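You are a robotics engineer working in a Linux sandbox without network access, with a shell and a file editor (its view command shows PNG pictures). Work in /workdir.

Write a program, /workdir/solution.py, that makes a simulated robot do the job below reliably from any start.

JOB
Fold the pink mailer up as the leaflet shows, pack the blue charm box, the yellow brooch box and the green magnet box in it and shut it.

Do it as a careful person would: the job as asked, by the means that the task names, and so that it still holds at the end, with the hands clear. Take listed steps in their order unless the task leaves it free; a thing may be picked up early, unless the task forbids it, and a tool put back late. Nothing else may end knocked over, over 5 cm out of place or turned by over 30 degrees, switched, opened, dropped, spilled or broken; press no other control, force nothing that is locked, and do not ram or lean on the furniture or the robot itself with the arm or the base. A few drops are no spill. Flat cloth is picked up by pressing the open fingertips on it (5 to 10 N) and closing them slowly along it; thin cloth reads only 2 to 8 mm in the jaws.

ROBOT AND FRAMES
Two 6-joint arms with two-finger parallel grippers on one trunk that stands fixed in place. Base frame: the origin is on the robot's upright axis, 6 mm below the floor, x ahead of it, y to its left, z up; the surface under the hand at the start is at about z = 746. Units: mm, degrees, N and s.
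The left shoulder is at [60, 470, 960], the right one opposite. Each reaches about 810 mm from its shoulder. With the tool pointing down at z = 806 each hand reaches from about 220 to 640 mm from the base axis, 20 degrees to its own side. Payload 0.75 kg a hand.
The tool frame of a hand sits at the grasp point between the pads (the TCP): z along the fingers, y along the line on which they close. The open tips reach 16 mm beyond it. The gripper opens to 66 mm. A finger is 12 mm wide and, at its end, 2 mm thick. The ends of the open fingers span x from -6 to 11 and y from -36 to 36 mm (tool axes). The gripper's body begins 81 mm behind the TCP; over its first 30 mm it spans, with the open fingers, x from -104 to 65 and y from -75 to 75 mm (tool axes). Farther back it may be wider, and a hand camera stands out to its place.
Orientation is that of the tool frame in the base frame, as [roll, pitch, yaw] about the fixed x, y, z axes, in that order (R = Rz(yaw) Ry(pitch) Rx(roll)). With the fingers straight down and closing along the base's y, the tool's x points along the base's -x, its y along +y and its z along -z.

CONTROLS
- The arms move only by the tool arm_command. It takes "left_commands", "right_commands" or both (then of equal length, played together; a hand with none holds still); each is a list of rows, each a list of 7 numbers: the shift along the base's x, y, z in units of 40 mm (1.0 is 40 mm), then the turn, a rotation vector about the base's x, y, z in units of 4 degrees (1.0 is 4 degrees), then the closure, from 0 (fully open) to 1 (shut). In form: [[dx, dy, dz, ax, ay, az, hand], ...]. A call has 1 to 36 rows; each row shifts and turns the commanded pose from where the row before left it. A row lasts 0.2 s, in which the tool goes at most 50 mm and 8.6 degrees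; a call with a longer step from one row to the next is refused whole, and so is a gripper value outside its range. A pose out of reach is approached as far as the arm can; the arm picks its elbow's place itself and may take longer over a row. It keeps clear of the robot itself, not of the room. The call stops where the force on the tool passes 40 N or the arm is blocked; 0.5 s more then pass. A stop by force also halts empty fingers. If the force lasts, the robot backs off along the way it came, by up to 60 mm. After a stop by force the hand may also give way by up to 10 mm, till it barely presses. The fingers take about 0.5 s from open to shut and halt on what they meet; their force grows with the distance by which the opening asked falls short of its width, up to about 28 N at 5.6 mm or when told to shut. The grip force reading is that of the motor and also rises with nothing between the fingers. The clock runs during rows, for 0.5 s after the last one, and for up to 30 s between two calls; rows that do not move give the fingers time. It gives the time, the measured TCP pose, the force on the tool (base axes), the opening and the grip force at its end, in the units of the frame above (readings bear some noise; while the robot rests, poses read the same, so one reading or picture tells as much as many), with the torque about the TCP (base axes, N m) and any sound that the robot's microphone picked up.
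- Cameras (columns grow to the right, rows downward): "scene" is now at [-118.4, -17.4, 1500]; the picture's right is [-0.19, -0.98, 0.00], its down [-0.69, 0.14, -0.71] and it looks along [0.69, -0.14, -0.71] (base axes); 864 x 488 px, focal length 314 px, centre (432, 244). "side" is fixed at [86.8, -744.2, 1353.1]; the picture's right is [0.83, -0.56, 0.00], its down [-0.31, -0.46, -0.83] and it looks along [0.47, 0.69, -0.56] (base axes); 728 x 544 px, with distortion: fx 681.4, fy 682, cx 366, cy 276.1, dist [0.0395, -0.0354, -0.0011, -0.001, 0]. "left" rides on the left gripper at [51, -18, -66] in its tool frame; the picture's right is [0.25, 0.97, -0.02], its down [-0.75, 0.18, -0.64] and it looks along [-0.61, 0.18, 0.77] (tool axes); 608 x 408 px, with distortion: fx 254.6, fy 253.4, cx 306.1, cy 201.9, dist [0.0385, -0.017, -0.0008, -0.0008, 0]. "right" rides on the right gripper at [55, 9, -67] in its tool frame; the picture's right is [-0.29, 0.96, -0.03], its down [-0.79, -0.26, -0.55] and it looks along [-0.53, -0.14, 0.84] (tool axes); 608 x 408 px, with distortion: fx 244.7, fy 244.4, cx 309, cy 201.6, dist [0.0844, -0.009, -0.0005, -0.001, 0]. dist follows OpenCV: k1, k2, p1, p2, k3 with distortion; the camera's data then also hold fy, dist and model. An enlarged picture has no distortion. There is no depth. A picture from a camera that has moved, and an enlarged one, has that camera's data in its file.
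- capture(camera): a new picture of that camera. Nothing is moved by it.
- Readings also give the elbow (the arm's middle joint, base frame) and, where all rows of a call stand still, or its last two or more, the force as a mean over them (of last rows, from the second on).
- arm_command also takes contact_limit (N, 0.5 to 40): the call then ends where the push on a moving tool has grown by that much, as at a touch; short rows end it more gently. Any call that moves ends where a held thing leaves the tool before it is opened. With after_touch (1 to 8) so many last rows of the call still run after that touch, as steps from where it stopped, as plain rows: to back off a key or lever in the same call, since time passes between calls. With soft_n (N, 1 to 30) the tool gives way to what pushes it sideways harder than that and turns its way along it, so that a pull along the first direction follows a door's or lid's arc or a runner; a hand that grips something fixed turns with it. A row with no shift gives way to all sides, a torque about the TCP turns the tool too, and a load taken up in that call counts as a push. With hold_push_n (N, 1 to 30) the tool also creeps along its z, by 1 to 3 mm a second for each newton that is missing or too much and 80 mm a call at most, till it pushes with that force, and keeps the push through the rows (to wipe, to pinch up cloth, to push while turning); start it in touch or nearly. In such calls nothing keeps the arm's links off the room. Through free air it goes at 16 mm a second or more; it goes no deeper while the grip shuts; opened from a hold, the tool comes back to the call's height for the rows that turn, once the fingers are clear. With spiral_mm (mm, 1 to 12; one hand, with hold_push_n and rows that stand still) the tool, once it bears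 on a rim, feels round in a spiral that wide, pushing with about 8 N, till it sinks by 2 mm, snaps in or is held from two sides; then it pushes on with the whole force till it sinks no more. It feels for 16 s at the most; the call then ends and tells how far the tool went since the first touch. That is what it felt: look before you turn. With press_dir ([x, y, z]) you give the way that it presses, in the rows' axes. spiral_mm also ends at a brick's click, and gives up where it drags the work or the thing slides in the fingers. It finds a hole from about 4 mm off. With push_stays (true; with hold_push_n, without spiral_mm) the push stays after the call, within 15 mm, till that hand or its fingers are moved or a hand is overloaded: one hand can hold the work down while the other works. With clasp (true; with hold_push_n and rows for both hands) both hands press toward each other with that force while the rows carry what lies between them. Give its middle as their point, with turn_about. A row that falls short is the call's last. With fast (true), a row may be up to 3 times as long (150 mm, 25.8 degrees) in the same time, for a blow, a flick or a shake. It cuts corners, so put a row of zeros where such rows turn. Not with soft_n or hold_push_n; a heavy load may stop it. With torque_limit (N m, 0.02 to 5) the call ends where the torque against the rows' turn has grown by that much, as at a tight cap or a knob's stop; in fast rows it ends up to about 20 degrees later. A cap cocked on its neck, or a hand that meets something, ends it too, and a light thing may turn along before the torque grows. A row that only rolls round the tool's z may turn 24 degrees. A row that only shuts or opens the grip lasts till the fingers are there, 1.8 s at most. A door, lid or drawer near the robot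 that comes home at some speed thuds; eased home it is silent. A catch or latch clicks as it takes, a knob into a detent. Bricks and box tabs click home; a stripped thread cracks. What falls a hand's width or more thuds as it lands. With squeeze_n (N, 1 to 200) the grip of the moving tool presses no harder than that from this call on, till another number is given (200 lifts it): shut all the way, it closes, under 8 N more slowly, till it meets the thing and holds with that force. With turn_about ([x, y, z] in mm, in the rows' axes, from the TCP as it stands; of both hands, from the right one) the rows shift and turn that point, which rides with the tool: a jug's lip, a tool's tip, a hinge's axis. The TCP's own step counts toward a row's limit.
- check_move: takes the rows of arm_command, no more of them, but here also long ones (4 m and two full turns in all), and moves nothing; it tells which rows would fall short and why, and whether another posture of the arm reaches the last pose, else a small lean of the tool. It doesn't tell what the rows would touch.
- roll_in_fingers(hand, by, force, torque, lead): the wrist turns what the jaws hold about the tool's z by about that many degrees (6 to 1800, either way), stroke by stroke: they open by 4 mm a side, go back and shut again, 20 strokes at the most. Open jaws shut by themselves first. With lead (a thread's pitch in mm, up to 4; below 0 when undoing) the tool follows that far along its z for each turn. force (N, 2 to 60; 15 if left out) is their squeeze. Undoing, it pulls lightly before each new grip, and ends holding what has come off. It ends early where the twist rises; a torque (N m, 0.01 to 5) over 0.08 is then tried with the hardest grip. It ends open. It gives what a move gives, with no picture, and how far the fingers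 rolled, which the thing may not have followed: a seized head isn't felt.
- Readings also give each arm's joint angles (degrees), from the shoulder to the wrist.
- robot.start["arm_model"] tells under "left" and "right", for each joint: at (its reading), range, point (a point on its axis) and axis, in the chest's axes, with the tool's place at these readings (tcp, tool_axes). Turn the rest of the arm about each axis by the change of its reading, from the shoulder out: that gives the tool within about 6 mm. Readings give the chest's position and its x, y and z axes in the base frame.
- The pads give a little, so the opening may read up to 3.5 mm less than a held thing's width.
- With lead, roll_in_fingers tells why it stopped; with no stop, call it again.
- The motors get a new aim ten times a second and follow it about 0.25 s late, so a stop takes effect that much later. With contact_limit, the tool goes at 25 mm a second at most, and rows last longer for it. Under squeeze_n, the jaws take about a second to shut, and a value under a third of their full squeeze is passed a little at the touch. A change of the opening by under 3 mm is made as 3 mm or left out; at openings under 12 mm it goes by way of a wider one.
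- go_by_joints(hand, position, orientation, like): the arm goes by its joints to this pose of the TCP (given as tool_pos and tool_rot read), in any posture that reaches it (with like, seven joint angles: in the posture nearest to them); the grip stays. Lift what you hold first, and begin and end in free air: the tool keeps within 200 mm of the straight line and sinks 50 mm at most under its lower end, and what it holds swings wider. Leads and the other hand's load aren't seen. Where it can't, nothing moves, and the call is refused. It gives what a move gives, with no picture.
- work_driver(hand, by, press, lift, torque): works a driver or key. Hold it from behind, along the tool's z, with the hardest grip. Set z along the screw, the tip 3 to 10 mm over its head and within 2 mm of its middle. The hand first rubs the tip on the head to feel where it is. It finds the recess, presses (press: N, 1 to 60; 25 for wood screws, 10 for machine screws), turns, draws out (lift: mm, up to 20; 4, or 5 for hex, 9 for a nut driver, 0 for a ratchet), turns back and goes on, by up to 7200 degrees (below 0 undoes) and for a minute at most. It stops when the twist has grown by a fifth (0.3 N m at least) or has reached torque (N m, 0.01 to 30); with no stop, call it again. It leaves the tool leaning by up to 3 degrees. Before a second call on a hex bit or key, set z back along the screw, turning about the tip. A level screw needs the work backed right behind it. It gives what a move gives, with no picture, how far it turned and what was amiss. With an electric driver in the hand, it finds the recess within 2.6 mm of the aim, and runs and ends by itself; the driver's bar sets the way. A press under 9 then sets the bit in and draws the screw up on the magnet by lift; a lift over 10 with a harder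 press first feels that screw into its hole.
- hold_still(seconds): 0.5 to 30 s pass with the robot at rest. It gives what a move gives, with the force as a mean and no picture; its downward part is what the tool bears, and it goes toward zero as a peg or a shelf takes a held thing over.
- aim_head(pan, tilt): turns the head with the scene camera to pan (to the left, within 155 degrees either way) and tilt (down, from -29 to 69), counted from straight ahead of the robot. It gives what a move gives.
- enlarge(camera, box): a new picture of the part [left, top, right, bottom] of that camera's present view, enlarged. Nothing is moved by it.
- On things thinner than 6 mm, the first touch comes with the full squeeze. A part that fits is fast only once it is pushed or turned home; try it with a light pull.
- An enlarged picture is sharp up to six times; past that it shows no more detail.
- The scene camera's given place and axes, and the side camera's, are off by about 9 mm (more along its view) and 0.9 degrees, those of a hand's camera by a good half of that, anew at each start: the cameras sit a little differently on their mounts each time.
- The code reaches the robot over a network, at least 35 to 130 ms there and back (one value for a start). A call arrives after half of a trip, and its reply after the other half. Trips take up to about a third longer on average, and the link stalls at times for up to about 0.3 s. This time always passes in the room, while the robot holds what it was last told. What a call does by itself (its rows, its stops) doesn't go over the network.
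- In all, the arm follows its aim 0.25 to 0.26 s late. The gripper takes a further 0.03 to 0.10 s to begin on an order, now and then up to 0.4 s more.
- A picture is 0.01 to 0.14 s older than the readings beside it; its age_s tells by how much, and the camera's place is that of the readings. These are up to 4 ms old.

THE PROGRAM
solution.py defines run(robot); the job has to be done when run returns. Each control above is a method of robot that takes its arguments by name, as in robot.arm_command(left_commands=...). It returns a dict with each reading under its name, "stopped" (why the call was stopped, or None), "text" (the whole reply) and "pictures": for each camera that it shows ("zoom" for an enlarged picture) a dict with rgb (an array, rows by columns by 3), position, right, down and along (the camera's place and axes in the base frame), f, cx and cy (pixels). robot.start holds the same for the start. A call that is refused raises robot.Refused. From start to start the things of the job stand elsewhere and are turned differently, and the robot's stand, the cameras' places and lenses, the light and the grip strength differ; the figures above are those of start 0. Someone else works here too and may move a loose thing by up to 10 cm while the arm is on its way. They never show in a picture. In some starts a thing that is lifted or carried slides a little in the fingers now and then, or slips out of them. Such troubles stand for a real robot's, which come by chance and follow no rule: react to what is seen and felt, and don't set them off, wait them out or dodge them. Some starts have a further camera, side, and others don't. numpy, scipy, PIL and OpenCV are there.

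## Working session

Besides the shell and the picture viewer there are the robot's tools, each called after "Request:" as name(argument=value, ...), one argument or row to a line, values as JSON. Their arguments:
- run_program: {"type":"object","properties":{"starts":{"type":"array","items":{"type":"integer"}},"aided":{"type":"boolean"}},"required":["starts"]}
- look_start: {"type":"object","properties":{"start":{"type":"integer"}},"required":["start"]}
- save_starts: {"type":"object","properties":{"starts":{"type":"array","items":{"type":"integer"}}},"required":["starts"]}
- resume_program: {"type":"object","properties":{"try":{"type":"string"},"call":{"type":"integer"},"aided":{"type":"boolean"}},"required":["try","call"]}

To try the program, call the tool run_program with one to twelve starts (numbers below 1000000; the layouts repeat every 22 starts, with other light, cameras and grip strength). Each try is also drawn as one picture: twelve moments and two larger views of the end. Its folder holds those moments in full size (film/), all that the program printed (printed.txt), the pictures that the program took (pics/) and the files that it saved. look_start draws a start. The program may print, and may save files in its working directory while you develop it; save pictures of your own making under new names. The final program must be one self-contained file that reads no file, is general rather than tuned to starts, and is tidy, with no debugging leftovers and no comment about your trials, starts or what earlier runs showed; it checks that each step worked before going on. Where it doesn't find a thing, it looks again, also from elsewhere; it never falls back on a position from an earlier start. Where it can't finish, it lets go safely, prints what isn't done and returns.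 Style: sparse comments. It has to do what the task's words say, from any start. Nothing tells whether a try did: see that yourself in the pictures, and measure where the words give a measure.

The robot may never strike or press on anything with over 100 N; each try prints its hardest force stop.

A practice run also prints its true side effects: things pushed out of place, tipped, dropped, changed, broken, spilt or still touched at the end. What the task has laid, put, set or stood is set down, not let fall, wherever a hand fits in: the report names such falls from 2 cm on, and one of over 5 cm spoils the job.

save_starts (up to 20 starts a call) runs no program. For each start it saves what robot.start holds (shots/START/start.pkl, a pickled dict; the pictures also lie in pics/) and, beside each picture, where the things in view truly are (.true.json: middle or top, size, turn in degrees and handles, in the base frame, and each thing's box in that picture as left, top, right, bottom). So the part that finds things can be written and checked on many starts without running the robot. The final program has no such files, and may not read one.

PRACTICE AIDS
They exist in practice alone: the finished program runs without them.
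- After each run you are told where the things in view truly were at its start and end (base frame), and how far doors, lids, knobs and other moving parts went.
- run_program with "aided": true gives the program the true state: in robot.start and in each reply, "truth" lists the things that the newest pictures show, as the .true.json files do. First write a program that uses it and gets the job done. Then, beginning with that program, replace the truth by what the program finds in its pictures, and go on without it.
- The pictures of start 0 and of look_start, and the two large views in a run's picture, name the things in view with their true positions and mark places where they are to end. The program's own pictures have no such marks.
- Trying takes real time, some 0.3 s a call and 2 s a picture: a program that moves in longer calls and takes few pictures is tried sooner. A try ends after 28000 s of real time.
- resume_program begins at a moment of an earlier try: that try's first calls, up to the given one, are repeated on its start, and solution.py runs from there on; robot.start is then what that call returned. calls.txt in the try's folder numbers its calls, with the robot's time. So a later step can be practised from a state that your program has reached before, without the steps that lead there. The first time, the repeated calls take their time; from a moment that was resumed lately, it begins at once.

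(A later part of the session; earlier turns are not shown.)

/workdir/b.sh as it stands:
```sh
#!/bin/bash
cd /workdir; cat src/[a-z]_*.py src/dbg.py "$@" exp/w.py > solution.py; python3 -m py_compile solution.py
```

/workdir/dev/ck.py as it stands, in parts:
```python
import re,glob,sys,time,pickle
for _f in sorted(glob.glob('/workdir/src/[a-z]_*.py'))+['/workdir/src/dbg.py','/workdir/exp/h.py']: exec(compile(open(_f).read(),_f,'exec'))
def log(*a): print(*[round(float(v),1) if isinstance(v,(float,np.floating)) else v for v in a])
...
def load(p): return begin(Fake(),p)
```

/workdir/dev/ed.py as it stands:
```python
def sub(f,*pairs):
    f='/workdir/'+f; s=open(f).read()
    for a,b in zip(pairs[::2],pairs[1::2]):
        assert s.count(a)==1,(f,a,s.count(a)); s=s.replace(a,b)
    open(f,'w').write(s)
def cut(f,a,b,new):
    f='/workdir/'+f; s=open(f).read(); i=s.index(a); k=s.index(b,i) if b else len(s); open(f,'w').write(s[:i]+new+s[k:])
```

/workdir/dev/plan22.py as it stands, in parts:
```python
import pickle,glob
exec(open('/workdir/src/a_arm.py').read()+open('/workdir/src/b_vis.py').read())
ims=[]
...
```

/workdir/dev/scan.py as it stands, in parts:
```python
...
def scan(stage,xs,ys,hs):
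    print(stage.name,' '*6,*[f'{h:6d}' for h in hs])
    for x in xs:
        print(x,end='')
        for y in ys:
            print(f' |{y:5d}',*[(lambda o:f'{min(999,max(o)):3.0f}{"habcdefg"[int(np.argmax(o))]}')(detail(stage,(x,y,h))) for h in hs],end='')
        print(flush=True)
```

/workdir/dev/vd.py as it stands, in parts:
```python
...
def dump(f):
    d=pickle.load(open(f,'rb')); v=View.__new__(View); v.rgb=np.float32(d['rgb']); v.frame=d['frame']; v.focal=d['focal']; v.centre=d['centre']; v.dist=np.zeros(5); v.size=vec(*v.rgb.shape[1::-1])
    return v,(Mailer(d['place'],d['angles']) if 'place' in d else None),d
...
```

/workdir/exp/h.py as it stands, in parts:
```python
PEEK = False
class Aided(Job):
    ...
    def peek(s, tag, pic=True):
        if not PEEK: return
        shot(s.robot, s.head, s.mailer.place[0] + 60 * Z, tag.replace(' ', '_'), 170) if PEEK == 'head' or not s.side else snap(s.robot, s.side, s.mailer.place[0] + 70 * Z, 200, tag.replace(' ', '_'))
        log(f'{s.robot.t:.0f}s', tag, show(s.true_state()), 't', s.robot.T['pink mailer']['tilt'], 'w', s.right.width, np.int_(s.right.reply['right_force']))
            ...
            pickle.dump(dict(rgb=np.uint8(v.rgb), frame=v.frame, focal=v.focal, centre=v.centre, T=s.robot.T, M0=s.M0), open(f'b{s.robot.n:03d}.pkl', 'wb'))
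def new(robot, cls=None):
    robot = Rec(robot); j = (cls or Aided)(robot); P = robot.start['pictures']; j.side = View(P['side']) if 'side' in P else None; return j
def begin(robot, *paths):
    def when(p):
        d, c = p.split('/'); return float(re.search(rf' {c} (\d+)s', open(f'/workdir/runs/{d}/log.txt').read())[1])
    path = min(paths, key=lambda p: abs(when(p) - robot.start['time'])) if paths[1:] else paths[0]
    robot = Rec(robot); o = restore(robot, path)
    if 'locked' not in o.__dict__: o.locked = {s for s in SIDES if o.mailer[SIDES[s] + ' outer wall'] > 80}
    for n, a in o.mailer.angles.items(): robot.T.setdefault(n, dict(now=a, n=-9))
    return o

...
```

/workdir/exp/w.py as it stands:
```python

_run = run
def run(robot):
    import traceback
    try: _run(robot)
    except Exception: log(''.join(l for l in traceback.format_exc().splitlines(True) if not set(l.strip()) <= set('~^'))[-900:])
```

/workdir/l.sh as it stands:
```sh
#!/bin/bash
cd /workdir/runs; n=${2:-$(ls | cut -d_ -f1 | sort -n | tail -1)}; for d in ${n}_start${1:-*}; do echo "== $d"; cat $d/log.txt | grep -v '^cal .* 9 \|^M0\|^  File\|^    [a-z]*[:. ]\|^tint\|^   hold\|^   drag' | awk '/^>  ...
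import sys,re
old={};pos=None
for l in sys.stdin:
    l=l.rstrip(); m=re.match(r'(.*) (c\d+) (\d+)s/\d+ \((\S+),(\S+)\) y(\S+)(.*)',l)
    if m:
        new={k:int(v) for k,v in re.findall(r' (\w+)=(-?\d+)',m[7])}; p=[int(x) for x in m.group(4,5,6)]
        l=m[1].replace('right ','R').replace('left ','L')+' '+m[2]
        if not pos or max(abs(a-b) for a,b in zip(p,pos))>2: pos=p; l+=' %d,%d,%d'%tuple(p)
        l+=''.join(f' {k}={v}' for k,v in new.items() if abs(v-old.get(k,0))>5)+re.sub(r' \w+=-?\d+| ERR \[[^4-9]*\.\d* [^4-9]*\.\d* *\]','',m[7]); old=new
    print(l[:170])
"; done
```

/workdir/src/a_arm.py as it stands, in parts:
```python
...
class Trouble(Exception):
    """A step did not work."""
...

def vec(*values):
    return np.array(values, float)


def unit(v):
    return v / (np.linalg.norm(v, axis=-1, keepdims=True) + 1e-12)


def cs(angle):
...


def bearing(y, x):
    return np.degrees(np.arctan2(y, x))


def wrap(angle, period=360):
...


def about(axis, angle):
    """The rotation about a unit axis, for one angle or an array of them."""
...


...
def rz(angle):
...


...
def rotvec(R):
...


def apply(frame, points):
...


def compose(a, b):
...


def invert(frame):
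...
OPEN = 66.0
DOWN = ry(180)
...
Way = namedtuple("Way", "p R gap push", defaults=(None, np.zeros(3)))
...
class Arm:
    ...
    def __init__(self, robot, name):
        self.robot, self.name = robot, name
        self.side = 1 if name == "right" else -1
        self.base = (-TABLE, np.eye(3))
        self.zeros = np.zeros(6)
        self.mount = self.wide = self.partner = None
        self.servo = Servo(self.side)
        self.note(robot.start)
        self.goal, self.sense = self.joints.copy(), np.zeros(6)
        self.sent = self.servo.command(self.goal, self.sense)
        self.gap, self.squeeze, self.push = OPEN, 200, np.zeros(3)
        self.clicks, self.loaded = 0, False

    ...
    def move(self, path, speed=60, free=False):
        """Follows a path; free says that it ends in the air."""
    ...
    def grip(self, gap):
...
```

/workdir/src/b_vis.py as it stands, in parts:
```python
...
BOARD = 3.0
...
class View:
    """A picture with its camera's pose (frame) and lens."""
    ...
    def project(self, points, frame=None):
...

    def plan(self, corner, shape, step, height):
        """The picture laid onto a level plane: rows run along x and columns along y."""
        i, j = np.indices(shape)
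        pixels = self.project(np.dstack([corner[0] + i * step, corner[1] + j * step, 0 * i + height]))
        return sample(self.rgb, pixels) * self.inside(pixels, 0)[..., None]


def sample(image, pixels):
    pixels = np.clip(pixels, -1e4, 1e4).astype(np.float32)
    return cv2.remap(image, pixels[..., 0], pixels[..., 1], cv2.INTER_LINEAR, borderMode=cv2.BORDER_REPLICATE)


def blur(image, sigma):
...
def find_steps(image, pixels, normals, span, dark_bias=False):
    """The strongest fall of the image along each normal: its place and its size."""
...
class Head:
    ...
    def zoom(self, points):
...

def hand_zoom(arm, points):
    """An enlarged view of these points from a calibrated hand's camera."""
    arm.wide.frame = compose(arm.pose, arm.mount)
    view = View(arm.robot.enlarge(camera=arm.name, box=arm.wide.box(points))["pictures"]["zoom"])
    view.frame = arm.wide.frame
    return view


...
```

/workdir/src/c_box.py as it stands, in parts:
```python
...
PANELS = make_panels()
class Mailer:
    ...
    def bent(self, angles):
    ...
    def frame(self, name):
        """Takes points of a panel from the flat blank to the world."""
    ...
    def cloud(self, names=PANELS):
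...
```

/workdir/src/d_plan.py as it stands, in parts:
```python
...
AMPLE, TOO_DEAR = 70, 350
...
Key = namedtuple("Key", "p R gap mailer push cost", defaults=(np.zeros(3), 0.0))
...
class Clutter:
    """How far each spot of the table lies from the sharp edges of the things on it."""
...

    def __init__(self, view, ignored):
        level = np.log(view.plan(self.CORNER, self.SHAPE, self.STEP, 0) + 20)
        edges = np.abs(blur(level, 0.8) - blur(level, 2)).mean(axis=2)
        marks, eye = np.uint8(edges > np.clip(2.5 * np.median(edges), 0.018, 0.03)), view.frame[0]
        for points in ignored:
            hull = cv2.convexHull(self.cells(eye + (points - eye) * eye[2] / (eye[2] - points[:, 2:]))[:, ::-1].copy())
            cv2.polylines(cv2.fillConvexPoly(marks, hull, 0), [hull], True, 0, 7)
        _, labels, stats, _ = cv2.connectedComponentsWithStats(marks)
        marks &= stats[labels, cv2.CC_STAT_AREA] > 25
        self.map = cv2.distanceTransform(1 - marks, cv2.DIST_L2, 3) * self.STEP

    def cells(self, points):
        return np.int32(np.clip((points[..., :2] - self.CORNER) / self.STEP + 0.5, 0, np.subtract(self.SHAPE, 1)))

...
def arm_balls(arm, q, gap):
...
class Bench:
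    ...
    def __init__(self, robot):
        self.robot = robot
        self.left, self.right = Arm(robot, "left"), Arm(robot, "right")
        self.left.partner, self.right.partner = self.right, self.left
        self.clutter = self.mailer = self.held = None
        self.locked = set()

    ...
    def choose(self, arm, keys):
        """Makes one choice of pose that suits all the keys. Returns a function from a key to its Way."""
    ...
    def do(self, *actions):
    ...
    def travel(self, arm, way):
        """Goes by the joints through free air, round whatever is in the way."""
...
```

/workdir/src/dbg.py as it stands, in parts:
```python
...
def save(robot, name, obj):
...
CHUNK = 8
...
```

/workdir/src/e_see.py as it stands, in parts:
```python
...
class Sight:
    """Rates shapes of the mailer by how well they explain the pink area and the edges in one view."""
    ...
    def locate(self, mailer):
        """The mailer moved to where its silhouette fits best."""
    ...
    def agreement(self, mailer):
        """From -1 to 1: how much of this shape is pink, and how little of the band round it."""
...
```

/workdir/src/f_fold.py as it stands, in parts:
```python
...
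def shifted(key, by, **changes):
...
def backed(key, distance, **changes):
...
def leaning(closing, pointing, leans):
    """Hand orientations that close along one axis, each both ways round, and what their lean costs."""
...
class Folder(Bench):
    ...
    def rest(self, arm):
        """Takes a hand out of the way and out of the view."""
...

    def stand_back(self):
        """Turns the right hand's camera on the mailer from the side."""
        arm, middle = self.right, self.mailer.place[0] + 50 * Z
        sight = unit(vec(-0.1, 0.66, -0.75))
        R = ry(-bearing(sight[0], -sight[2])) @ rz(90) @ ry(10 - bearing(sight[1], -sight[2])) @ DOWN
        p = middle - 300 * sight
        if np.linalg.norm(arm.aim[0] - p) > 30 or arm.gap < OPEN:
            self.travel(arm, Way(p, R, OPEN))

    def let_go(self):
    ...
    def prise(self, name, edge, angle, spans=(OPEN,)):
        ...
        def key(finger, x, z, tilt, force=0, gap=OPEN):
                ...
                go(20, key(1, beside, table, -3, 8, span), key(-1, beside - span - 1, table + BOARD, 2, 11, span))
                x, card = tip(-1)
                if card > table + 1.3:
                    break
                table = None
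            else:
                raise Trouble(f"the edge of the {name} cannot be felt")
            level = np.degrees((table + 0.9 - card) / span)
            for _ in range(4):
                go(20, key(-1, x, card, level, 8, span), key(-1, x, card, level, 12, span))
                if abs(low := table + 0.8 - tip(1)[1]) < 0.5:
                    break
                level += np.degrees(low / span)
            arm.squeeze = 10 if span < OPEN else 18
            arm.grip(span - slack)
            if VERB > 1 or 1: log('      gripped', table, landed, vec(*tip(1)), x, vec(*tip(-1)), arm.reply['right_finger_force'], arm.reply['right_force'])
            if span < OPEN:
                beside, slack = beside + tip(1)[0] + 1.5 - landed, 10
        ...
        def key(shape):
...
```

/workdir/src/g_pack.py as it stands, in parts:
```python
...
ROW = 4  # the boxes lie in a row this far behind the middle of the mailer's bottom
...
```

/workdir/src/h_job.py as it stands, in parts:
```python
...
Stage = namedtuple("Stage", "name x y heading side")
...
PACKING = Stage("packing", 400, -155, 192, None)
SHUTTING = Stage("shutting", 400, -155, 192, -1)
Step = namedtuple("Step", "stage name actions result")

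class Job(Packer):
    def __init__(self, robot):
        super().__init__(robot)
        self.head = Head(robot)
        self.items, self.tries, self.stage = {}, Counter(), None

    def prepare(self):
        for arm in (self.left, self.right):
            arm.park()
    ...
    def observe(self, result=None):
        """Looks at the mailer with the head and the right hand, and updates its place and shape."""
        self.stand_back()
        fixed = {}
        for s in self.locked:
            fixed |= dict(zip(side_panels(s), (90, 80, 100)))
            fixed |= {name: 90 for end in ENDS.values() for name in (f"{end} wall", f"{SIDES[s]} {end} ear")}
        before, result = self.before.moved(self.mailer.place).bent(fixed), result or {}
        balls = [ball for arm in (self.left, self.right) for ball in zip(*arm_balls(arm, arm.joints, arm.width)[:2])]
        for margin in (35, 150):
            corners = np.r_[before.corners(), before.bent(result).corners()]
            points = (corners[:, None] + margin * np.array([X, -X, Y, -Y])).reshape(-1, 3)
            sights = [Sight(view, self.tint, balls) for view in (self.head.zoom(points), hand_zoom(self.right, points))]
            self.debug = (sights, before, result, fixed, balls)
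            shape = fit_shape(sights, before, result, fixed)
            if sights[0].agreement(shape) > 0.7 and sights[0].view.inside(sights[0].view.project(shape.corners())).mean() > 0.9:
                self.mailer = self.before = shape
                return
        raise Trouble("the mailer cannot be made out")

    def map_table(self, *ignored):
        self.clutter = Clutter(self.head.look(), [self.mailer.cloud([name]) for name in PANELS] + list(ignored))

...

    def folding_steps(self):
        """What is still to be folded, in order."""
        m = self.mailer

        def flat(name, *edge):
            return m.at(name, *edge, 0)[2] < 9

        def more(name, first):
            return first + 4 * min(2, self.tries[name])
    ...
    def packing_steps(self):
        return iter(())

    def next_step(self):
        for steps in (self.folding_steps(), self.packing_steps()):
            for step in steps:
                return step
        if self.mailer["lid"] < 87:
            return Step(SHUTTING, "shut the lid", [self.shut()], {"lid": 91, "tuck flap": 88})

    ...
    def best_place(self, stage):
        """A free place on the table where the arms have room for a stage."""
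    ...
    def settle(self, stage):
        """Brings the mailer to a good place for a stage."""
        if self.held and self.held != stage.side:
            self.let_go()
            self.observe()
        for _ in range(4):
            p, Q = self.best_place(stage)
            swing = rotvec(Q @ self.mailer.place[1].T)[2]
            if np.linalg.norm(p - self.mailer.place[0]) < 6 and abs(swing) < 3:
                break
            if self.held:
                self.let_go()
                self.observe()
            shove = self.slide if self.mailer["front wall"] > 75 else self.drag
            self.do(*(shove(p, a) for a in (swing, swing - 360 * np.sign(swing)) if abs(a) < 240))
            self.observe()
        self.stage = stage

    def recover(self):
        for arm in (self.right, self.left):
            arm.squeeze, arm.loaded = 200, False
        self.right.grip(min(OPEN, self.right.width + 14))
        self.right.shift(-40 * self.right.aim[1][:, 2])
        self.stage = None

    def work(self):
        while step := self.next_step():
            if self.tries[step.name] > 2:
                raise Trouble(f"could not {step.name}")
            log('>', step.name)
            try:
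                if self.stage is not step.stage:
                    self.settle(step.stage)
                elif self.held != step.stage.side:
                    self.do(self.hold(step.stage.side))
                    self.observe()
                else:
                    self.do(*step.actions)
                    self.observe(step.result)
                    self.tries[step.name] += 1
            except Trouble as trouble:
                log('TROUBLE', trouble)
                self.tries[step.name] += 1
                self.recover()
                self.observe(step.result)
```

View /workdir/pics/s.png

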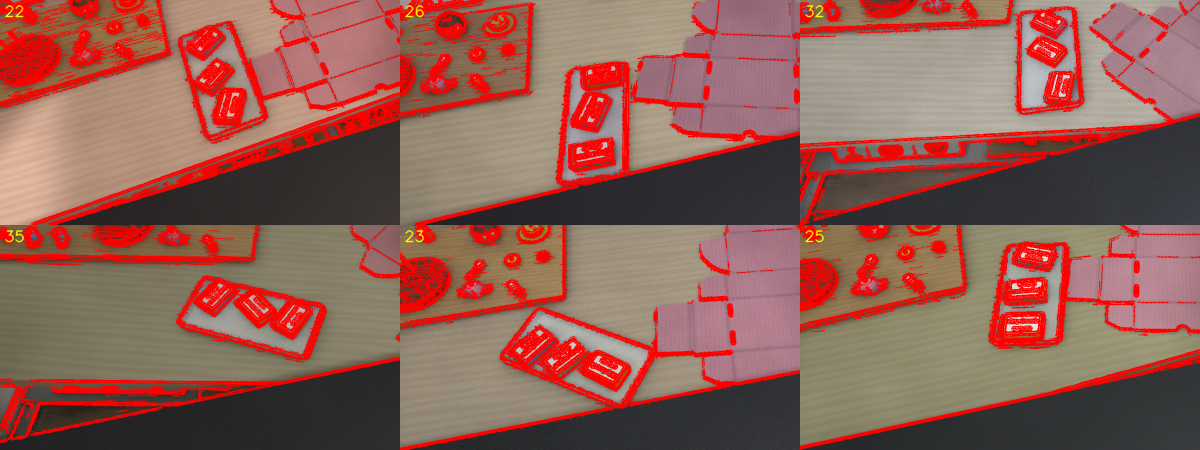

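```bash
cd /workdir && cat > dev/t2.py <<'E'
exec(open('/workdir/dev/ed.py').read())
cut('src/d_plan.py','    def __init__(self, view, ignored):','    def cells(','''    def __init__(self):
        self.marks = np.zeros(self.SHAPE, np.uint8)
        self.eye = self.map = None

    def look(self, view, mailer):
        level = np.log(view.rgb + 20)
        edges = np.abs(blur(level, 0.9) - blur(level, 2.2)).mean(axis=2)
        marks = np.uint8(edges > np.clip(2.5 * np.median(edges), 0.017, 0.03))
        _, labels, stats, _ = cv2.connectedComponentsWithStats(marks)
        marks &= stats[labels, cv2.CC_STAT_AREA] > 120
        pixels = view.grid(self.CORNER, self.SHAPE, self.STEP, 4)
        self.marks = np.where(view.inside(pixels), sample(marks, pixels), self.marks)
        self.eye = view.frame[0]
        self.erase(*(mailer.cloud([name]) for name in PANELS))

    def erase(self, *bodies):
        self.marks, eye = self.marks.copy(), self.eye
        for points in bodies:
            hull = cv2.convexHull(self.cells(eye + (points - eye) * (eye[2] - 4) / (eye[2] - points[:, 2:]))[:, ::-1].copy())
            cv2.polylines(cv2.fillConvexPoly(self.marks, hull, 0), [hull], True, 0, 5)
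        self.map = cv2.distanceTransform(1 - self.marks, cv2.DIST_L2, 3) * self.STEP
        return self

''')
cut('src/b_vis.py','    def plan(self','def sample(','''    def grid(self, corner, shape, step, height):
        """The pixels of a level grid whose rows run along x and whose columns run along y."""
        i, j = np.indices(shape)
        return self.project(np.dstack([corner[0] + i * step, corner[1] + j * step, 0 * i + height]))

    def plan(self, *grid):
        pixels = self.grid(*grid)
        return sample(self.rgb, pixels) * self.inside(pixels, 0)[..., None]


''')
sub('src/b_vis.py','def hand_zoom(','''def hand_view(arm):
    view = View(arm.robot.capture(camera=arm.name)["pictures"][arm.name])
    view.frame = compose(arm.pose, arm.mount)
    return view


def hand_zoom(''')
sub('src/a_arm.py','def vec(','''class Moved(Trouble):
    """A thing is no longer where it was seen."""


def vec(''')
sub('src/d_plan.py','self.clutter = self.mailer = self.held = None\n        self.locked = set()','self.mailer = self.held = None\n        self.clutter, self.locked, self.items = Clutter(), set(), {}')
cut('src/g_pack.py','ROW = 4',None,'''ROW = 3  # the boxes lie in a row this far behind the middle of the mailer's bottom
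HUES = {"blue charm box": 206, "yellow brooch box": 54, "green magnet box": 111}
LABEL, BOX = vec(58, 36, 0), vec(66, 42.8, 17.5)
LABEL_HEIGHT, GRIP_HEIGHT = 20.5, 10


class Item(namedtuple("Item", "place size")):
    """A small box; the x axis of its place runs along it."""

    def corners(self):
        return apply(self.place, (np.indices((2, 2, 2)).reshape(3, -1).T - [0.5, 0.5, -0.2]) * self.size)


def chroma(rgb):
    return np.log(rgb + 12) @ np.float32([[1, 0], [-0.5, 0.866], [-0.5, -0.866]])


def label_rim(offset):
    """Points along the four sides of a box's label, this far outside it, and the sides' normals."""
    normals = np.array([X, -X, Y, -Y])[:, None]
    along = np.cross(normals, Z) * np.linspace(-0.38, 0.38, 12)[:, None]
    return (normals / 2 + along) * LABEL + normals * offset, normals + 0 * along


def spot_labels(view, hue):
    """Rough places of the most likely white labels with a border of this hue."""
    step, corner, shape, reach = 1.5, vec(130, -550), (360, 680), 27
    colour = chroma(view.plan(corner, shape, step, LABEL_HEIGHT)) @ np.float32(rz(hue)[:2, :2])
    colour -= blur(colour, 40) / 2
    strength = colour[..., 0] - 0.7 * np.abs(colour[..., 1])
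    best, yaws = np.zeros((2, *shape))
    for yaw in range(0, 180, 6):
        kernels = np.zeros((4, 2 * reach + 1, 2 * reach + 1), np.float32)
        for offset in (-3, 2.5):
            i, j, _ = np.int32(np.round(label_rim(offset)[0] @ rz(yaw).T / step + reach)).T
            kernels[np.arange(4), i, j] = np.sign(offset) / len(i)
        score = np.min([cv2.filter2D(strength, -1, blur(kernel, 0.7)) for kernel in kernels], axis=0)
        yaws[score > best], best = yaw, np.maximum(best, score)
    peaks = np.argwhere((best == cv2.dilate(best, np.ones((15, 15)))) & (best > 0.02))
    return [(vec(*corner + step * cell, 0), rz(yaws[tuple(cell)]))
            for cell in sorted(peaks, key=lambda cell: -best[tuple(cell)])[:6]]


def match_label(view, hue, place):
    """The box of this hue whose label lies near that place, if there is one."""
    colour, (points, normals) = chroma(blur(view.rgb, 0.7)), (a.reshape(-1, 3) for a in label_rim(0))

    def pixels(x, offset=0):
        rim = (points * (1 + x[3]) + offset * normals) @ rz(x[2]).T
        return view.project(apply(place, rim + (x[0], x[1], LABEL_HEIGHT)))

    x = np.zeros(4)
    for span in (7, 4, 2):
        inward = pixels(x, -1) - pixels(x)
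        scale = min(6, np.linalg.norm(inward, axis=1).mean())
        found, size = find_steps(colour @ np.float32(cs(hue)), pixels(x), unit(inward), np.ceil(span * scale) + 1)
        fit = least_squares(lambda x: ((pixels(x) - found) * unit(inward)).sum(1) / scale, x,
                            loss="cauchy", f_scale=span / 4, max_nfev=20)
        x = fit.x
    border = np.median(sample(colour, pixels(x, 2.2)[None]) - sample(colour, pixels(x, -3)[None]), axis=(0, 1))
    fitting = np.mean((np.abs(fit.fun) < 1) & (size > 0.03) & view.inside(found))
    if VERB > 1: log('      label', hue, fitting, x, bearing(border[1], border[0]), np.linalg.norm(border))
    if fitting > 0.68 and abs(x[3]) < 0.25 and abs(wrap(bearing(border[1], border[0]) - hue)) < 20 and border @ cs(hue) > 0.1:
        return Item(compose(place, (x[:3] * [1, 1, 0], rz(x[2]))), BOX * (1 + x[3]))
    return None


def find_box(view, hue):
    return next(filter(None, (match_label(view, hue, place) for place in spot_labels(view, hue))), None)


class Packer(Folder):
    def slot(self, v):
        return compose(self.mailer.place, (vec(ROW, v, 0), np.eye(3)))

    def carry(self, arm, name, goal, shove=0):
        """Takes a box by its long sides and sets it down at the goal. One finger then shoves it on sideways."""
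        item, (R, cost) = self.items[name], leaning(Y, -Z, np.arange(-42, 43, 7))
        tilt, flip, i = np.array(np.meshgrid([0, -8, 8], [0, 180], range(len(R)))).reshape(3, -1)
        width, out = item.size[1], goal[1] @ Y * np.sign(shove)
        take = Key(item.place[0] + GRIP_HEIGHT * Z, item.place[1] @ about(X, tilt) @ R[i], width + 14, self.mailer,
                   cost=5 * cost[i] + 3 * np.abs(tilt))
        put = Key(goal[0] + (GRIP_HEIGHT - 1) * Z, goal[1] @ rz(flip) @ R[i], width + 6, self.mailer)
        over, above, leaving = backed(take, 50), shifted(put, 95 * Z), [put]
        for angle, distance in ((16, 0), (25, abs(shove) + 3)) if shove else ():
            T = about(np.cross(out, Z), angle)
            leaving.append(put._replace(p=put.p + distance * out + (T @ out - out) * put.gap / 2, R=T @ put.R))
        leaving.append(shifted(leaving[-1], 85 * Z - 15 * out))
        pick = yield from self.choose(arm, [over, take, shifted(take, 40 * Z), above] + leaving)

        def bear(key, speed, free=True):
            arm.move([pick(key._replace(gap=arm.gap))], speed, free)
            if abs(arm.width - width) > 8:
                raise Trouble(f"the {name} is not between the fingers")

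        self.travel(arm, pick(over))
        if not (seen := match_label(hand_view(arm), HUES[name], item.place)):
            raise Moved(f"the {name} has moved")
        log('   seen', seen.place[0] - item.place[0], seen.size, item.size)
        take = shifted(take, seen.place[0] - item.place[0])
        arm.move([pick(backed(take, 22))], 50, True)
        arm.move([pick(take)], 30)
        arm.squeeze = 9
        arm.grip(width - 18)
        self.peek("gripped")
        bear(shifted(take, 40 * Z), 40)
        arm.loaded = pick(take._replace(gap=arm.gap))
        self.approach(arm, pick(above._replace(gap=arm.gap)))
        bear(above, 60)
        bear(shifted(put, 24 * Z), 60)
        bear(put._replace(push=-2 * Z), 25, False)
        self.peek("put")
        arm.squeeze, arm.loaded = 200, None
        arm.grip(put.gap)
        arm.move(map(pick, leaving[:-1]), 20)
        self.peek("shoved")
        arm.move(map(pick, leaving[-1:]), 60, True)

    def nudge(self, name, goal):
        """Slides a box with both fingertips pressed on its top."""
        arm, (p, Q), (R, cost) = self.right, self.items[name].place, leaning(X, -Z, np.arange(-30, 31, 6))
        swing = wrap(rotvec(goal[1] @ Q.T)[2], 180)
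        top = (BOARD + self.items[name].size[2] + 5.2 * np.abs(R[:, 2, :1])) * Z
        keys = [Key(at + top, rz(angle) @ Q @ R, 40, self.mailer, -5 * Z, 5 * cost) for at, angle in ((p, 0), (goal[0], swing))]
        keys = [shifted(keys[0], z * Z) for z in (75, 10, 0)] + keys + [shifted(keys[1], z * Z) for z in (0, 75)]
        ways = list(map((yield from self.choose(arm, keys)), keys))
        self.approach(arm, ways[0])
        arm.move(ways[1:2], 60, True)
        arm.move(ways[2:5], 12)
        self.peek("nudged")
        arm.move(ways[5:], 60, True)

    def relays(self, name):
        """Ways for the left hand to put a box on a free spot where the right hand can take it."""
        item = self.items[name]
        clutter, mailer = copy(self.clutter).erase(item.corners()), cKDTree(self.mailer.cloud()[:, :2])
        x, y, yaw = np.mgrid[230:521:8, -120:201:8, 0:180:15].reshape(3, -1)
        p, R = np.c_[x, y, 0 * x].astype(float), rz(yaw)
        footprint = np.mgrid[-3:4, -3:4, 0:1].reshape(3, -1).T * (item.size + [0, 14, 0]) / 6
        room = clutter.room(p[:, None] + footprint @ np.swapaxes(R, 1, 2)).min(1)
        ranks = 3 * np.clip(9 - room, 0, None) ** 2 + np.clip(75 - mailer.query(p[:, :2])[0], 0, None) ** 2 / 8
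        for arm, reach in ((self.left, 130), (self.right, 80)):
            away = (p - arm.shoulder) * [1, 1, 0]
            lean = reach * np.abs((unit(away) * R[..., 0]).sum(1))
            ranks += np.clip(np.linalg.norm(away, axis=1) - lean - 500, 0, None) ** 2 / 100
        for _ in range(8):
            i = ranks.argmin()
            yield self.carry(self.left, name, (p[i], R[i]))
            ranks += 40 * np.exp(-((p - p[i]) ** 2).sum(1) / 1600 - wrap(yaw - yaw[i], 180) ** 2 / 900)


''')
sub('src/a_arm.py','self.clicks, self.loaded = 0, False','self.clicks, self.loaded = 0, None')
sub('src/f_fold.py','''    def stand_back(self):
        """Turns the right hand's camera on the mailer from the side."""''','''    def stand_back(self, above):
        """Turns the right hand's camera on the mailer, from the side or from above."""''',
'sight = unit(vec(-0.1, 0.66, -0.75))','sight = unit(vec(0, 0.05, -1) if above else vec(-0.1, 0.66, -0.75))','p = middle - 300 * sight','p = middle - (220 if above else 300) * sight')
cut('src/h_job.py','    def map_table(','    def folding_steps','''    def scan(self, y):
        """An enlarged view of the table round this y, which also renews the clutter map there."""
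        view = self.head.zoom([(x, y + side, 0) for x in (200, 680) for side in (-270, 270)])
        self.clutter.look(view, self.mailer)
        return view

    def map_table(self):
        for y in (-420, 130):
            self.scan(y)

    def box_views(self):
        yield hand_zoom(self.right, apply(self.mailer.place, [(u, v, 20) for u in (-70, 70) for v in (-110, 110)]))
        yield self.scan(130)
        yield hand_view(self.right)
        for y in (-300, -100, 100, 300):
            yield self.head.zoom([(x, y + side, 0) for x in (200, 580) for side in (-150, 150)])
        self.travel(self.left, Way(vec(330, 130, 260), DOWN, OPEN))
        yield hand_view(self.left)

    def find_boxes(self):
        self.rest(self.left)
        self.items = {}
        for view in self.box_views():
            self.items |= {name: item for name, hue in HUES.items() if name not in self.items and (item := find_box(view, hue))}
            if len(self.items) == len(HUES):
                log('   boxes', *[np.int_(np.r_[apply(invert(self.mailer.place), i.place[0])[:2], wrap(rotvec(i.place[1])[2] - self.mailer.heading, 180), i.size[1]]) for _, i in sorted(self.items.items())])
                return
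        raise Trouble(f"the {' and the '.join(set(HUES) - set(self.items))} cannot be found")

    def arms_in_view(self):
        return [ball for arm in (self.left, self.right) for ball in zip(*arm_balls(arm, arm.joints, arm.width)[:2])]

    def approach(self, arm, way):
        """Travels up to the mailer and checks that it is still there."""
        self.travel(arm, way)
        if not self.held:
            sight = Sight(self.head.zoom(widened(self.mailer.corners(), 70)), self.tint, self.arms_in_view())
            moved = sight.locate(self.mailer)
            if sight.agreement(moved) > sight.agreement(self.mailer) + 0.15:
                self.mailer = moved
                raise Moved("the mailer has moved")

''')
sub('src/h_job.py','self.stand_back()','self.stand_back(self.stage is PACKING)',
"balls = [ball for arm in (self.left, self.right) for ball in zip(*arm_balls(arm, arm.joints, arm.width)[:2])]\n        for margin","balls = self.arms_in_view()\n        for margin",
'''            corners = np.r_[before.corners(), before.bent(result).corners()]
            points = (corners[:, None] + margin * np.array([X, -X, Y, -Y])).reshape(-1, 3)
''','''            points = widened(np.r_[before.corners(), before.bent(result).corners()], margin)
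''','''                self.mailer = self.before = shape
''','''                self.mailer = self.before = shape
                if self.stage is PACKING:
                    self.find_boxes()
''','class Job(Packer):','''def widened(points, margin):
    return (points[:, None] + margin * np.array([X, -X, Y, -Y])).reshape(-1, 3)


class Job(Packer):''','self.items, self.tries, self.stage = {}, Counter(), None','self.tries, self.stage, self.packed = Counter(), None, False',
'''        return iter(())
''','''        """The outer two boxes go in first, far enough apart for the fingers that bring the third."""
        if self.packed:
            return
        if len(self.items) < len(HUES):
            yield Step(PACKING, "look for the boxes", [], {})
        local = {name: apply(invert(self.mailer.place), item.corners()) for name, item in self.items.items()}
        inside = sorted((n for n in local if (np.abs(local[n].mean(0)[:2]) < (50, 85)).all()), key=lambda n: local[n][:, 1].mean())
        width = np.median([item.size[1] for item in self.items.values()])
        pitch = width + (9 if len(inside) < 3 else 1)
        sides = [[], [np.sign(local[n][:, 1].mean()) for n in inside], [-1, 1], [-1, 0, 1]][len(inside)]
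        for name, s in zip(inside, sides):
            u, v, _ = local[name].T
            astray = (s * v).min() < width / 2 + 4 if len(inside) < 3 else np.abs(v).max() > 74 or u.min() < -46
            if astray and self.tries[step := f"set the {name} right, with {len(inside)} packed"] < 2:
                yield Step(PACKING, step, [self.nudge(name, self.slot(s * pitch))], {})
        s = 1 if not inside else -sum(sides)
        goal, shove = self.slot(28 * s), s * (pitch - 28)
        waiting = sorted(set(local) - set(inside), key=lambda n: np.linalg.norm(self.items[n].place[0] - self.right.shoulder))
        for name in waiting:
            if next(self.carry(self.right, name, goal, shove)).cost < (TOO_DEAR if self.tries[f"hand the {name} over"] else 130):
                yield Step(PACKING, f"pack the {name}", [self.carry(self.right, name, goal, shove)], {})
        for name in waiting:
            yield Step(PACKING, f"hand the {name} over", self.relays(name), {})
        self.packed = True
''','''                    self.do(*step.actions)
''','''                    self.do(*step.actions) if step.actions else None
''','''        for steps in (self.folding_steps(), self.packing_steps()):
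            for step in steps:
''','''        for steps in (self.folding_steps(), self.packing_steps())[bool(self.items):]:
            for step in steps:
''','''        for _ in range(4):
            p, Q = self.best_place(stage)''','''        for _ in range(4 * (stage is not PACKING)):
            p, Q = self.best_place(stage)''','arm.squeeze, arm.loaded = 200, False','arm.squeeze, arm.loaded = 200, None')
cut('exp/h.py','    def map_table','def new(','''    def scan(s, y):
        v = super().scan(y); C = s.clutter
        o = v.plan(C.CORNER, C.SHAPE, C.STEP, 0); o[C.map == 0] = [255, 0, 0]; Image.fromarray(np.uint8(o[::-1, ::-1])).save(f'm{s.robot.n:03d}.png')
        return v
    def box_views(s):
        for v in super().box_views():
            pickle.dump(dict(rgb=np.uint8(v.rgb), frame=v.frame, focal=v.focal, centre=v.centre, dist=v.dist, T=s.robot.T, M0=s.M0), open(f'b{s.robot.n:03d}.pkl', 'wb')); yield v
''')
sub('exp/h.py','''    if 'locked' not in''','''    if 'packed' not in o.__dict__: o.packed = False; o.clutter.marks = np.uint8(o.clutter.map == 0); o.clutter.eye = o.head.wide.frame[0]
    if 'locked' not in''')
E
python3 dev/t2.py; cat >> dev/ck.py <<'E'
sys.path.insert(0,'/workdir/dev'); from util import sheet
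def mk(d):
    v=View.__new__(View); v.rgb=np.float32(d['rgb']); v.frame,v.focal,v.centre=d['frame'],d['focal'],d['centre']; v.dist=d.get('dist',np.zeros(5)); v.size=vec(*v.rgb.shape[1::-1]); return v
E
cat > dev/t.py <<'E'
exec(open('/workdir/dev/ck.py').read())
seen={p.split('_start')[1].split('/')[0]:p for p in sorted(glob.glob('/workdir/runs/0[67]*/b*.pkl'))}
VERB=2; L=[]
def log(*a): L.append(a)
for k,p in seen.items():
    d=pickle.load(open(p,'rb')); v=mk(d); t=time.time(); out=''
    for n,h in HUES.items():
        L.clear(); it=find_box(v,h); T=d['T'][n]
        out+=f" | {len(L)} f{L[-1][2]:.2f} {(T['centre']-d['M0']-it.place[0])[:2]} {it.size[1]-T['size'][1]:.1f}" if it else ' | none'
    print(k,f'{time.time()-t:.1f}s',out)
E
./r.sh
```

```text
22 3.2s  | 1 f0.90 [ 7.78 -3.08] -0.2 | 1 f0.90 [6.89 1.85] -0.2 | 1 f0.85 [ 7.17 -0.39] -0.1
26 3.3s  | 1 f0.83 [-6.23  0.44] -0.2 | 1 f0.75 [-6.92  1.3 ] 0.3 | 1 f0.85 [-5.55 -1.14] 0.0
32 3.3s  | 1 f0.83 [-0.79 -0.27] -0.4 | 1 f0.94 [-0.14  0.44] -0.2 | 1 f0.92 [-0.59  0.92] -0.5
35 3.4s  | 2 f0.88 [-4.38  0.59] -0.0 | 1 f0.94 [-4.08  0.6 ] 0.1 | 1 f0.94 [-3.6   0.91] -0.1
23 3.3s  | 1 f0.75 [-8.   -0.06] 0.4 | 1 f0.88 [-6.27 -0.92] 0.2 | 1 f0.75 [-6.99 -0.41] 0.4
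25 3.3s  | 2 f0.85 [-1.26 -0.5 ] 0.5 | 1 f0.94 [-1.94 -0.37] 0.8 | 2 f0.75 [-2.9   0.15] 0.8
29 3.3s  | 1 f0.90 [-2.1  -0.95] 0.5 | 1 f0.90 [-2.08 -0.9 ] 0.7 | 1 f0.75 [-2.09 -1.38] 1.1
```

```bash
cd /workdir && cat > exp/e1.py <<'E'
def run(robot):
    global CHUNK, VERB, PEEK; VERB = 1; CHUNK = 99
    j = begin(robot, '071_start22/c358')
    j.work()
E
./b.sh exp/h.py exp/e1.py
```

```text
(no output)
```

Request:
resume_program(
  try="071_start22",
  call=358,
  aided=true,
)

```text
start 22: the program ran to its end; ended at 1354 s after 157 calls; force stops 0; side effects: mailer right side is still touched; picture: runs/074_start22/film.png
truly, at the start (base frame, mm): pink mailer middle [407.0, -212.0, 747.0], turned -87.0 degrees; blue charm box middle [514.0, 93.0, 759.0], turned -51.0 degrees; pink mailer inside top [411.0, -212.0, 749.0], turned -87.0 degrees; yellow brooch box middle [340.0, 71.0, 759.0], turned -22.0 degrees; green magnet box middle [420.0, 90.0, 759.0], turned 131.0 degrees; white order tray middle [423.0, 79.0, 752.0], turned -85.0 degrees; pink mailer left inner wall middle [397.0, -18.0, 747.0], turned to 0.0 degrees (shut 90.0, open 0.0); pink mailer left wall top middle [398.0, -52.0, 747.0], turned to 0.0 degrees (shut 90.0, open 0.0); pink mailer left outer wall middle [400.0, -87.0, 747.0], turned to -0.0 degrees (shut 90.0, open 0.0); pink mailer front wall middle [320.0, -217.0, 747.0], turned to 0.0 degrees (shut 90.0, open 0.0); pink mailer left front ear middle [314.0, -102.0, 747.0], turned to -0.0 degrees (shut 90.0, open 0.0); apple doll arm middle [542.0, 261.0, 767.0], turned -87.0 degrees; pink mailer left back ear middle [487.0, -92.0, 747.0], turned to 0.0 degrees (shut 90.0, open 0.0); pink mailer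 right front ear middle [327.0, -332.0, 747.0], turned to -0.0 degrees (shut 90.0, open 0.0); pink mailer back wall middle [495.0, -207.0, 747.0], turned to -0.0 degrees (shut 90.0, open 0.0); pink mailer right outer wall middle [414.0, -337.0, 747.0], turned to -0.0 degrees (shut 90.0, open 0.0)
truly, at the end (base frame, mm): pink mailer middle [399.0, -187.0, 747.0], turned 86.0 degrees; blue charm box middle [395.0, -187.0, 757.0], turned 176.0 degrees; pink mailer inside top [395.0, -186.0, 749.0], turned 86.0 degrees; green magnet box middle [400.0, -133.0, 757.0], turned -4.0 degrees; pink mailer right wall top middle [404.0, -97.0, 811.0], turned to 80.4 degrees (shut 90.0, open 0.0); pink mailer right lid wing middle [402.0, -104.0, 785.0], turned to 89.1 degrees (shut 90.0, open 0.0); pink mailer right outer wall middle [404.0, -94.0, 779.0], turned to 90.3 degrees (shut 90.0, open 0.0); pink mailer right inner wall middle [404.0, -101.0, 780.0], turned to 98.8 degrees (shut 90.0, open 0.0); pink mailer lid middle [398.0, -187.0, 808.0], turned to 91.5 degrees (shut 90.0, open 0.0); pink mailer tuck flap middle [452.0, -190.0, 778.0], turned to 88.1 degrees (shut 90.0, open 0.0); pink mailer front wall middle [455.0, -190.0, 779.0], turned to 89.4 degrees (shut 90.0, open 0.0); pink mailer back wall middle [343.0, -183.0, 779.0], turned to 90.9 degrees (shut 90.0, open 0.0); white order tray middle [423.0, 79.0, 752.0], turned -85.0 degrees; pink mailer left lid wing middle [392.0, -268.0, 785.0], turned to 90.0 degrees (shut 90.0, open 0.0); pink mailer left wall top middle [393.0, -277.0, 811.0], turned to 79.8 degrees (shut 90.0, open 0.0); pink mailer left inner wall middle [393.0, -273.0, 781.0], turned to 99.5 degrees (shut 90.0, open 0.0)
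truly, parts that move: pink mailer left inner wall turns from 90 (shut) to 0 (open) degrees: 0 at the start, 0 to 99.5 on the way, 99.5 at the end; pink mailer left wall top turns from 90 (shut) to 0 (open) degrees: 0 at the start, 0 to 79.8 on the way, 79.8 at the end; pink mailer left outer wall turns from 90 (shut) to 0 (open) degrees: -0 at the start, -0 to 89.6 on the way, 89.6 at the end; pink mailer front wall turns from 90 (shut) to 0 (open) degrees: 0 at the start, 0 to 90.4 on the way, 89.4 at the end; pink mailer left front ear turns from 90 (shut) to 0 (open) degrees: -0 at the start, -0 to 89.5 on the way, 89.5 at the end; pink mailer left back ear turns from 90 (shut) to 0 (open) degrees: 0 at the start, 0 to 0 on the way, 0 at the end; pink mailer right front ear turns from 90 (shut) to 0 (open) degrees: -0 at the start, -0 to 89.9 on the way, 89.9 at the end; pink mailer back wall turns from 90 (shut) to 0 (open) degrees: -0 at the start, -0 to 91.2 on the way, 90.9 at the end
```

```bash
cd /workdir; ./l.sh | cut -c1-140
```

```text
== 074_start22
look for boxes c362 399,-199,179 lid=-52 tuck=62 Lw=92 Rw=89
   boxes [-102 -285  -50   43] [  -9 -277  -48   43] [  69 -254  -20   43]
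look for boxes c367
   plan r 8@-112 8@-112:28 8@-112:26 0@-180 0@-180 16@89 25@89
   seen [-0.1 -1.   0. ] [68.7 44.5 18.2] [67.3 43.6 17.8]
   boxes [-102 -285  -50   43] [  -9 -277  -48   43] [ 4 51  0 44]
pack yellow brooch box c386
   plan l 14@130 14@130 14@130 14@90 14@90 14@90
   seen [ 0.2 -0.6  0. ] [67.7 43.9 18. ] [67.5 43.8 17.9]
   boxes [-102 -285  -50   43] [ -18 -160  -84   43] [ 4 52  0 44]
hand green magnet box over c405
   plan r 0@-180 0@-180 0@-180 0@-180 0@-180 16@-91 25@-91
   seen [0.7 1.2 0. ] [66.1 42.8 17.5] [67.2 43.6 17.8]
   boxes [-102 -285  -50   43] [  1 -52   0  44] [ 4 51  0 44]
pack green magnet box c424
   plan l 14@128 14@128 14@128 14@90 14@90 14@90
   seen [ 0.6 -0.6  0. ] [67.8 44.  18. ] [67.3 43.6 17.8]
   boxes [ -17 -159  -85   43] [  1 -52   0  44] [ 5 51  0 44]
hand blue charm box over c442
   plan r 0@-180 0@-180 0@-180 0@-180 0@-180 0@-180
   seen [0.4 0.8 0. ] [66.3 43.  17.6] [66.8 43.3 17.7]
   boxes [ 2  0  0 44] [  1 -53   0  44] [ 5 53  0 44]
pack blue charm box c460
   plan r 6@-92 6@-92 6@-92 6@-92 6@-92 6@-92 6@-92
   boxes [ 2  0  0 44] [  1 -53   0  44] [ 5 53  0 44]
set green magnet box right, with 3 packed c469 398,-204,178
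   plan r 6@-93 6@-93 6@-93 6@-93 6@-92 6@-92 6@-92
   boxes [ 2  0  0 44] [  1 -53   0  44] [ 5 53  0 44]
set green magnet box right, with 3 packed c478 397,-208,178
   plan r 6@88 6@88 6@88 6@88 6@88 6@88 6@88
   boxes [ 2  0  0 44] [  0 -53  -1  44] [ 4 52  0 44]
set yellow brooch box right, with 3 packed c487 398,-203,178
   plan r 0@-180 0@-180 0@-180 0@-180 0@-180 0@-180 0@-180
   boxes [ 2  1  0 44] [  1 -52  -1  44] [ 4 52  0 44]
set yellow brooch box right, with 3 packed c496 401,-198,179
  place shutting 8.6 [ 400.6 -197.8    0. ] 178.55
   plan l 42@89 42@89 42@89 42@89
shut lid c504
   plan r 44@-152 60@-158 73@-161 48@-154 41@-150:38 25@-129 23@-62 21@-113
shut lid c515 lid=91 tuck=84 Rw=79 [tuck is 88] [Rw is 89]
```

```bash
cd /workdir && sed -n '333,352p' runs/071_start35/calls.txt | cut -c1-60 | tr '\n' ';'; ls runs/071_start35/pics | grep png | tail -12 | tr '\n' ' '; for s in 22 23 26 29 35; do grep -A1 'raise the .* outer' runs/071_start$s/log.txt | grep -o 'Ro=[3-5].*Ri=[-0-9]*\|Lo=[3-5].*Li=[-0-9]*' | tr '\n' '|'; grep hold runs/071_start$s/log.txt | awk '{printf " %s", $0}' | grep -o '\[[-0-9 ]*\]' | tr '\n' ' '; echo; done
```

```text
333 946.5 s arm_command;334 948.3 s arm_command;335 956.9 s arm_command;336 957.9 s arm_command;337 962.9 s arm_command;338 967.5 s hold_still;339 971.3 s arm_command;340 973.7 s arm_command;341 977.3 s arm_command;342 977.4 s enlarge;343 977.5 s enlarge;344 983.3 s arm_command;345 985.1 s arm_command;346 991.5 s arm_command;347 994.3 s arm_command;348 995.5 s arm_command;349 997.3 s arm_command;350 999.0 s arm_command;351 1001.0 s arm_command;352 1004.6 s arm_command;382_zoom.png 383_zoom.png 394_zoom.png 395_zoom.png 407_zoom.png 408_zoom.png 409_zoom.png 410_zoom.png 414_zoom.png 415_zoom.png 416_zoom.png 417_zoom.png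 Ro=50 Rt=-5 Ri=21|Lo=49 Lt=2 Li=14|[ 2 -4 23] [ 1 -1 22] [ 5 -5 21] [ 2 -3 23] [ 5 -5 21] 
Ro=50 Ri=16|Lo=45 Lt=-4 Li=24|[-3  2 26] [ 1 -4 25] [ 1 -2 19] 
Ro=47 Rt=7 Ri=13|Lo=45 Lt=-14 Li=33|[ 0 -4 26] [-4  2 29] [ 3 -6 20] [-2  2 22] [-1  3 20] [-3  5 22] [-4  5 21] 
Ro=50 Rt=-2 Ri=20|Lo=45 Lt=-24 Li=41|[ 5 -7 21] [ 0  1 24] [-2  3 24] [-1  2 25] [ 0  0 25] [ 1 -1 24] 
Ro=49 Rt=8 Ri=8|Lo=40 Lt=-9 Li=33|[ 0 -4 25] [-2 -2 25] [  6 -10  22] [ 0 -1 23] 
```

```bash
cd /workdir && cat > dev/t2.py <<'E'
exec(open('/workdir/dev/ed.py').read())
sub('src/h_job.py','SHUTTING = Stage(','ARRANGING = Stage("arranging", 400, -155, 192, -1)\nSHUTTING = Stage(',
'self.stand_back(self.stage is PACKING)','self.stand_back(self.stage in (PACKING, ARRANGING))','''                if self.stage is PACKING:
''','''                if self.stage in (PACKING, ARRANGING):
''','''        self.rest(self.left)
        self.items = {}''','''        if not self.held:
            self.rest(self.left)
        self.items = {}''','''        self.travel(self.left, Way(vec(330, 130''','''        self.let_go()
        self.travel(self.left, Way(vec(330, 130''','yield Step(PACKING, step, [self.nudge','yield Step(ARRANGING, step, [self.nudge','width + (9 if','width + (7 if','width / 2 + 4 if','width / 2 + 2.5 if','np.abs(v).max() > 74','np.abs(v).max() > EDGE')
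open('/workdir/src/dbg.py','a').write('EDGE = 79\n')
E
python3 dev/t2.py; cat > exp/e1.py <<'E'
def run(robot):
    global CHUNK, VERB, PEEK; VERB = 1; CHUNK = 4; PEEK = True
    j = begin(robot, '071_start35/c332')
    for _ in range(2):
        st = j.next_step(); j.do(*st.actions); j.peek('end'); j.observe(st.result)
E
./b.sh exp/h.py exp/e1.py
```

```text
(no output)
```

Request:
resume_program(
  try="071_start35",
  call=332,
  aided=true,
)

```text
start 35: the program ran to its end; ended at 1024 s after 52 calls; force stops 0; side effects: order tray was pushed out of place; mailer left side is still touched; mailer left inner is still touched; picture: runs/075_start35/film.png
truly, at the start (base frame, mm): pink mailer middle [353.0, -433.0, 751.0], turned -53.0 degrees; blue charm box middle [414.0, 86.0, 762.0], turned 133.0 degrees; pink mailer inside top [356.0, -430.0, 752.0], turned -53.0 degrees; yellow brooch box middle [371.0, 16.0, 762.0], turned 30.0 degrees; green magnet box middle [333.0, -46.0, 762.0], turned -44.0 degrees; white order tray middle [360.0, 26.0, 756.0], turned -29.0 degrees; apple doll arm middle [547.0, 88.0, 770.0], turned -104.0 degrees; red hat flower middle [609.0, 21.0, 767.0], turned -104.0 degrees; pink mailer left lid wing middle [429.0, -243.0, 751.0], turned to 0.0 degrees (shut 90.0, open 0.0); pink doll bodice middle [577.0, 159.0, 774.0], turned -104.0 degrees; pink mailer left front ear middle [215.0, -394.0, 751.0], turned to -0.0 degrees (shut 90.0, open 0.0); pink mailer left outer wall middle [278.0, -333.0, 751.0], turned to -0.0 degrees (shut 90.0, open 0.0); pink mailer left back ear middle [353.0, -289.0, 751.0], turned to 0.0 degrees (shut 90.0, open 0.0); yellow doll collar middle [628.0, 82.0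, 765.0], turned -104.0 degrees; pink mailer left wall top middle [256.0, -305.0, 751.0], turned to 0.0 degrees (shut 90.0, open 0.0); pink mailer front wall middle [283.0, -486.0, 751.0], turned to 0.0 degrees (shut 90.0, open 0.0)
truly, at the end (base frame, mm): pink mailer middle [424.0, -356.0, 901.0], turned 127.0 degrees; blue charm box middle [438.0, 197.0, 762.0], turned 162.0 degrees; pink mailer inside top [424.0, -359.0, 899.0], turned 127.0 degrees; yellow brooch box middle [434.0, 115.0, 762.0], turned 58.0 degrees; green magnet box middle [430.0, 41.0, 762.0], turned -15.0 degrees; pink mailer left inner wall middle [441.0, -448.0, 1030.0], turned to 72.6 degrees (shut 90.0, open 0.0); pink mailer left wall top middle [472.0, -440.0, 1027.0], turned to 23.4 degrees (shut 90.0, open 0.0); pink mailer left outer wall middle [466.0, -421.0, 999.0], turned to 10.1 degrees (shut 90.0, open 0.0); pink mailer left front ear middle [426.0, -387.0, 997.0], turned to 87.9 degrees (shut 90.0, open 0.0); pink mailer left back ear middle [436.0, -436.0, 960.0], turned to 88.6 degrees (shut 90.0, open 0.0); pink mailer front wall middle [388.0, -321.0, 942.0], turned to 89.3 degrees (shut 90.0, open 0.0); pink mailer left lid wing middle [391.0, -521.0, 945.0], turned to 1.2 degrees (shut 90.0, open 0.0); pink mailer back wall middle [404.0, -411.0, 875.0], turned to 90.6 degrees (shut 90.0, open 0.0); pink mailer lid middle [352.0, -467.0, 864.0], turned to -55.0 degrees (shut 90.0, open 0.0); white order tray middle [419.0, 118.0, 756.0], turned -1.0 degrees; pink mailer right front ear middle [358.0, -295.0, 857.0], turned to 89.5 degrees (shut 90.0, open 0.0)
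truly, parts that move: pink mailer left lid wing turns from 90 (shut) to 0 (open) degrees: 0 at the start, 0 to 2.1 on the way, 1.2 at the end; pink mailer left front ear turns from 90 (shut) to 0 (open) degrees: -0 at the start, -37.2 to 148.2 on the way, 87.9 at the end; pink mailer left outer wall turns from 90 (shut) to 0 (open) degrees: -0 at the start, -16.6 to 90.5 on the way, 10.1 at the end; pink mailer left back ear turns from 90 (shut) to 0 (open) degrees: 0 at the start, -78 to 152.6 on the way, 88.6 at the end; pink mailer left wall top turns from 90 (shut) to 0 (open) degrees: 0 at the start, -0.3 to 60.9 on the way, 23.4 at the end; pink mailer front wall turns from 90 (shut) to 0 (open) degrees: 0 at the start, 0 to 150.7 on the way, 89.3 at the end; pink mailer left inner wall turns from 90 (shut) to 0 (open) degrees: 0 at the start, 0 to 133.7 on the way, 72.6 at the end; pink mailer back wall turns from 90 (shut) to 0 (open) degrees: -0 at the start, -0.4 to 92.2 on the way, 90.6 at the end
```

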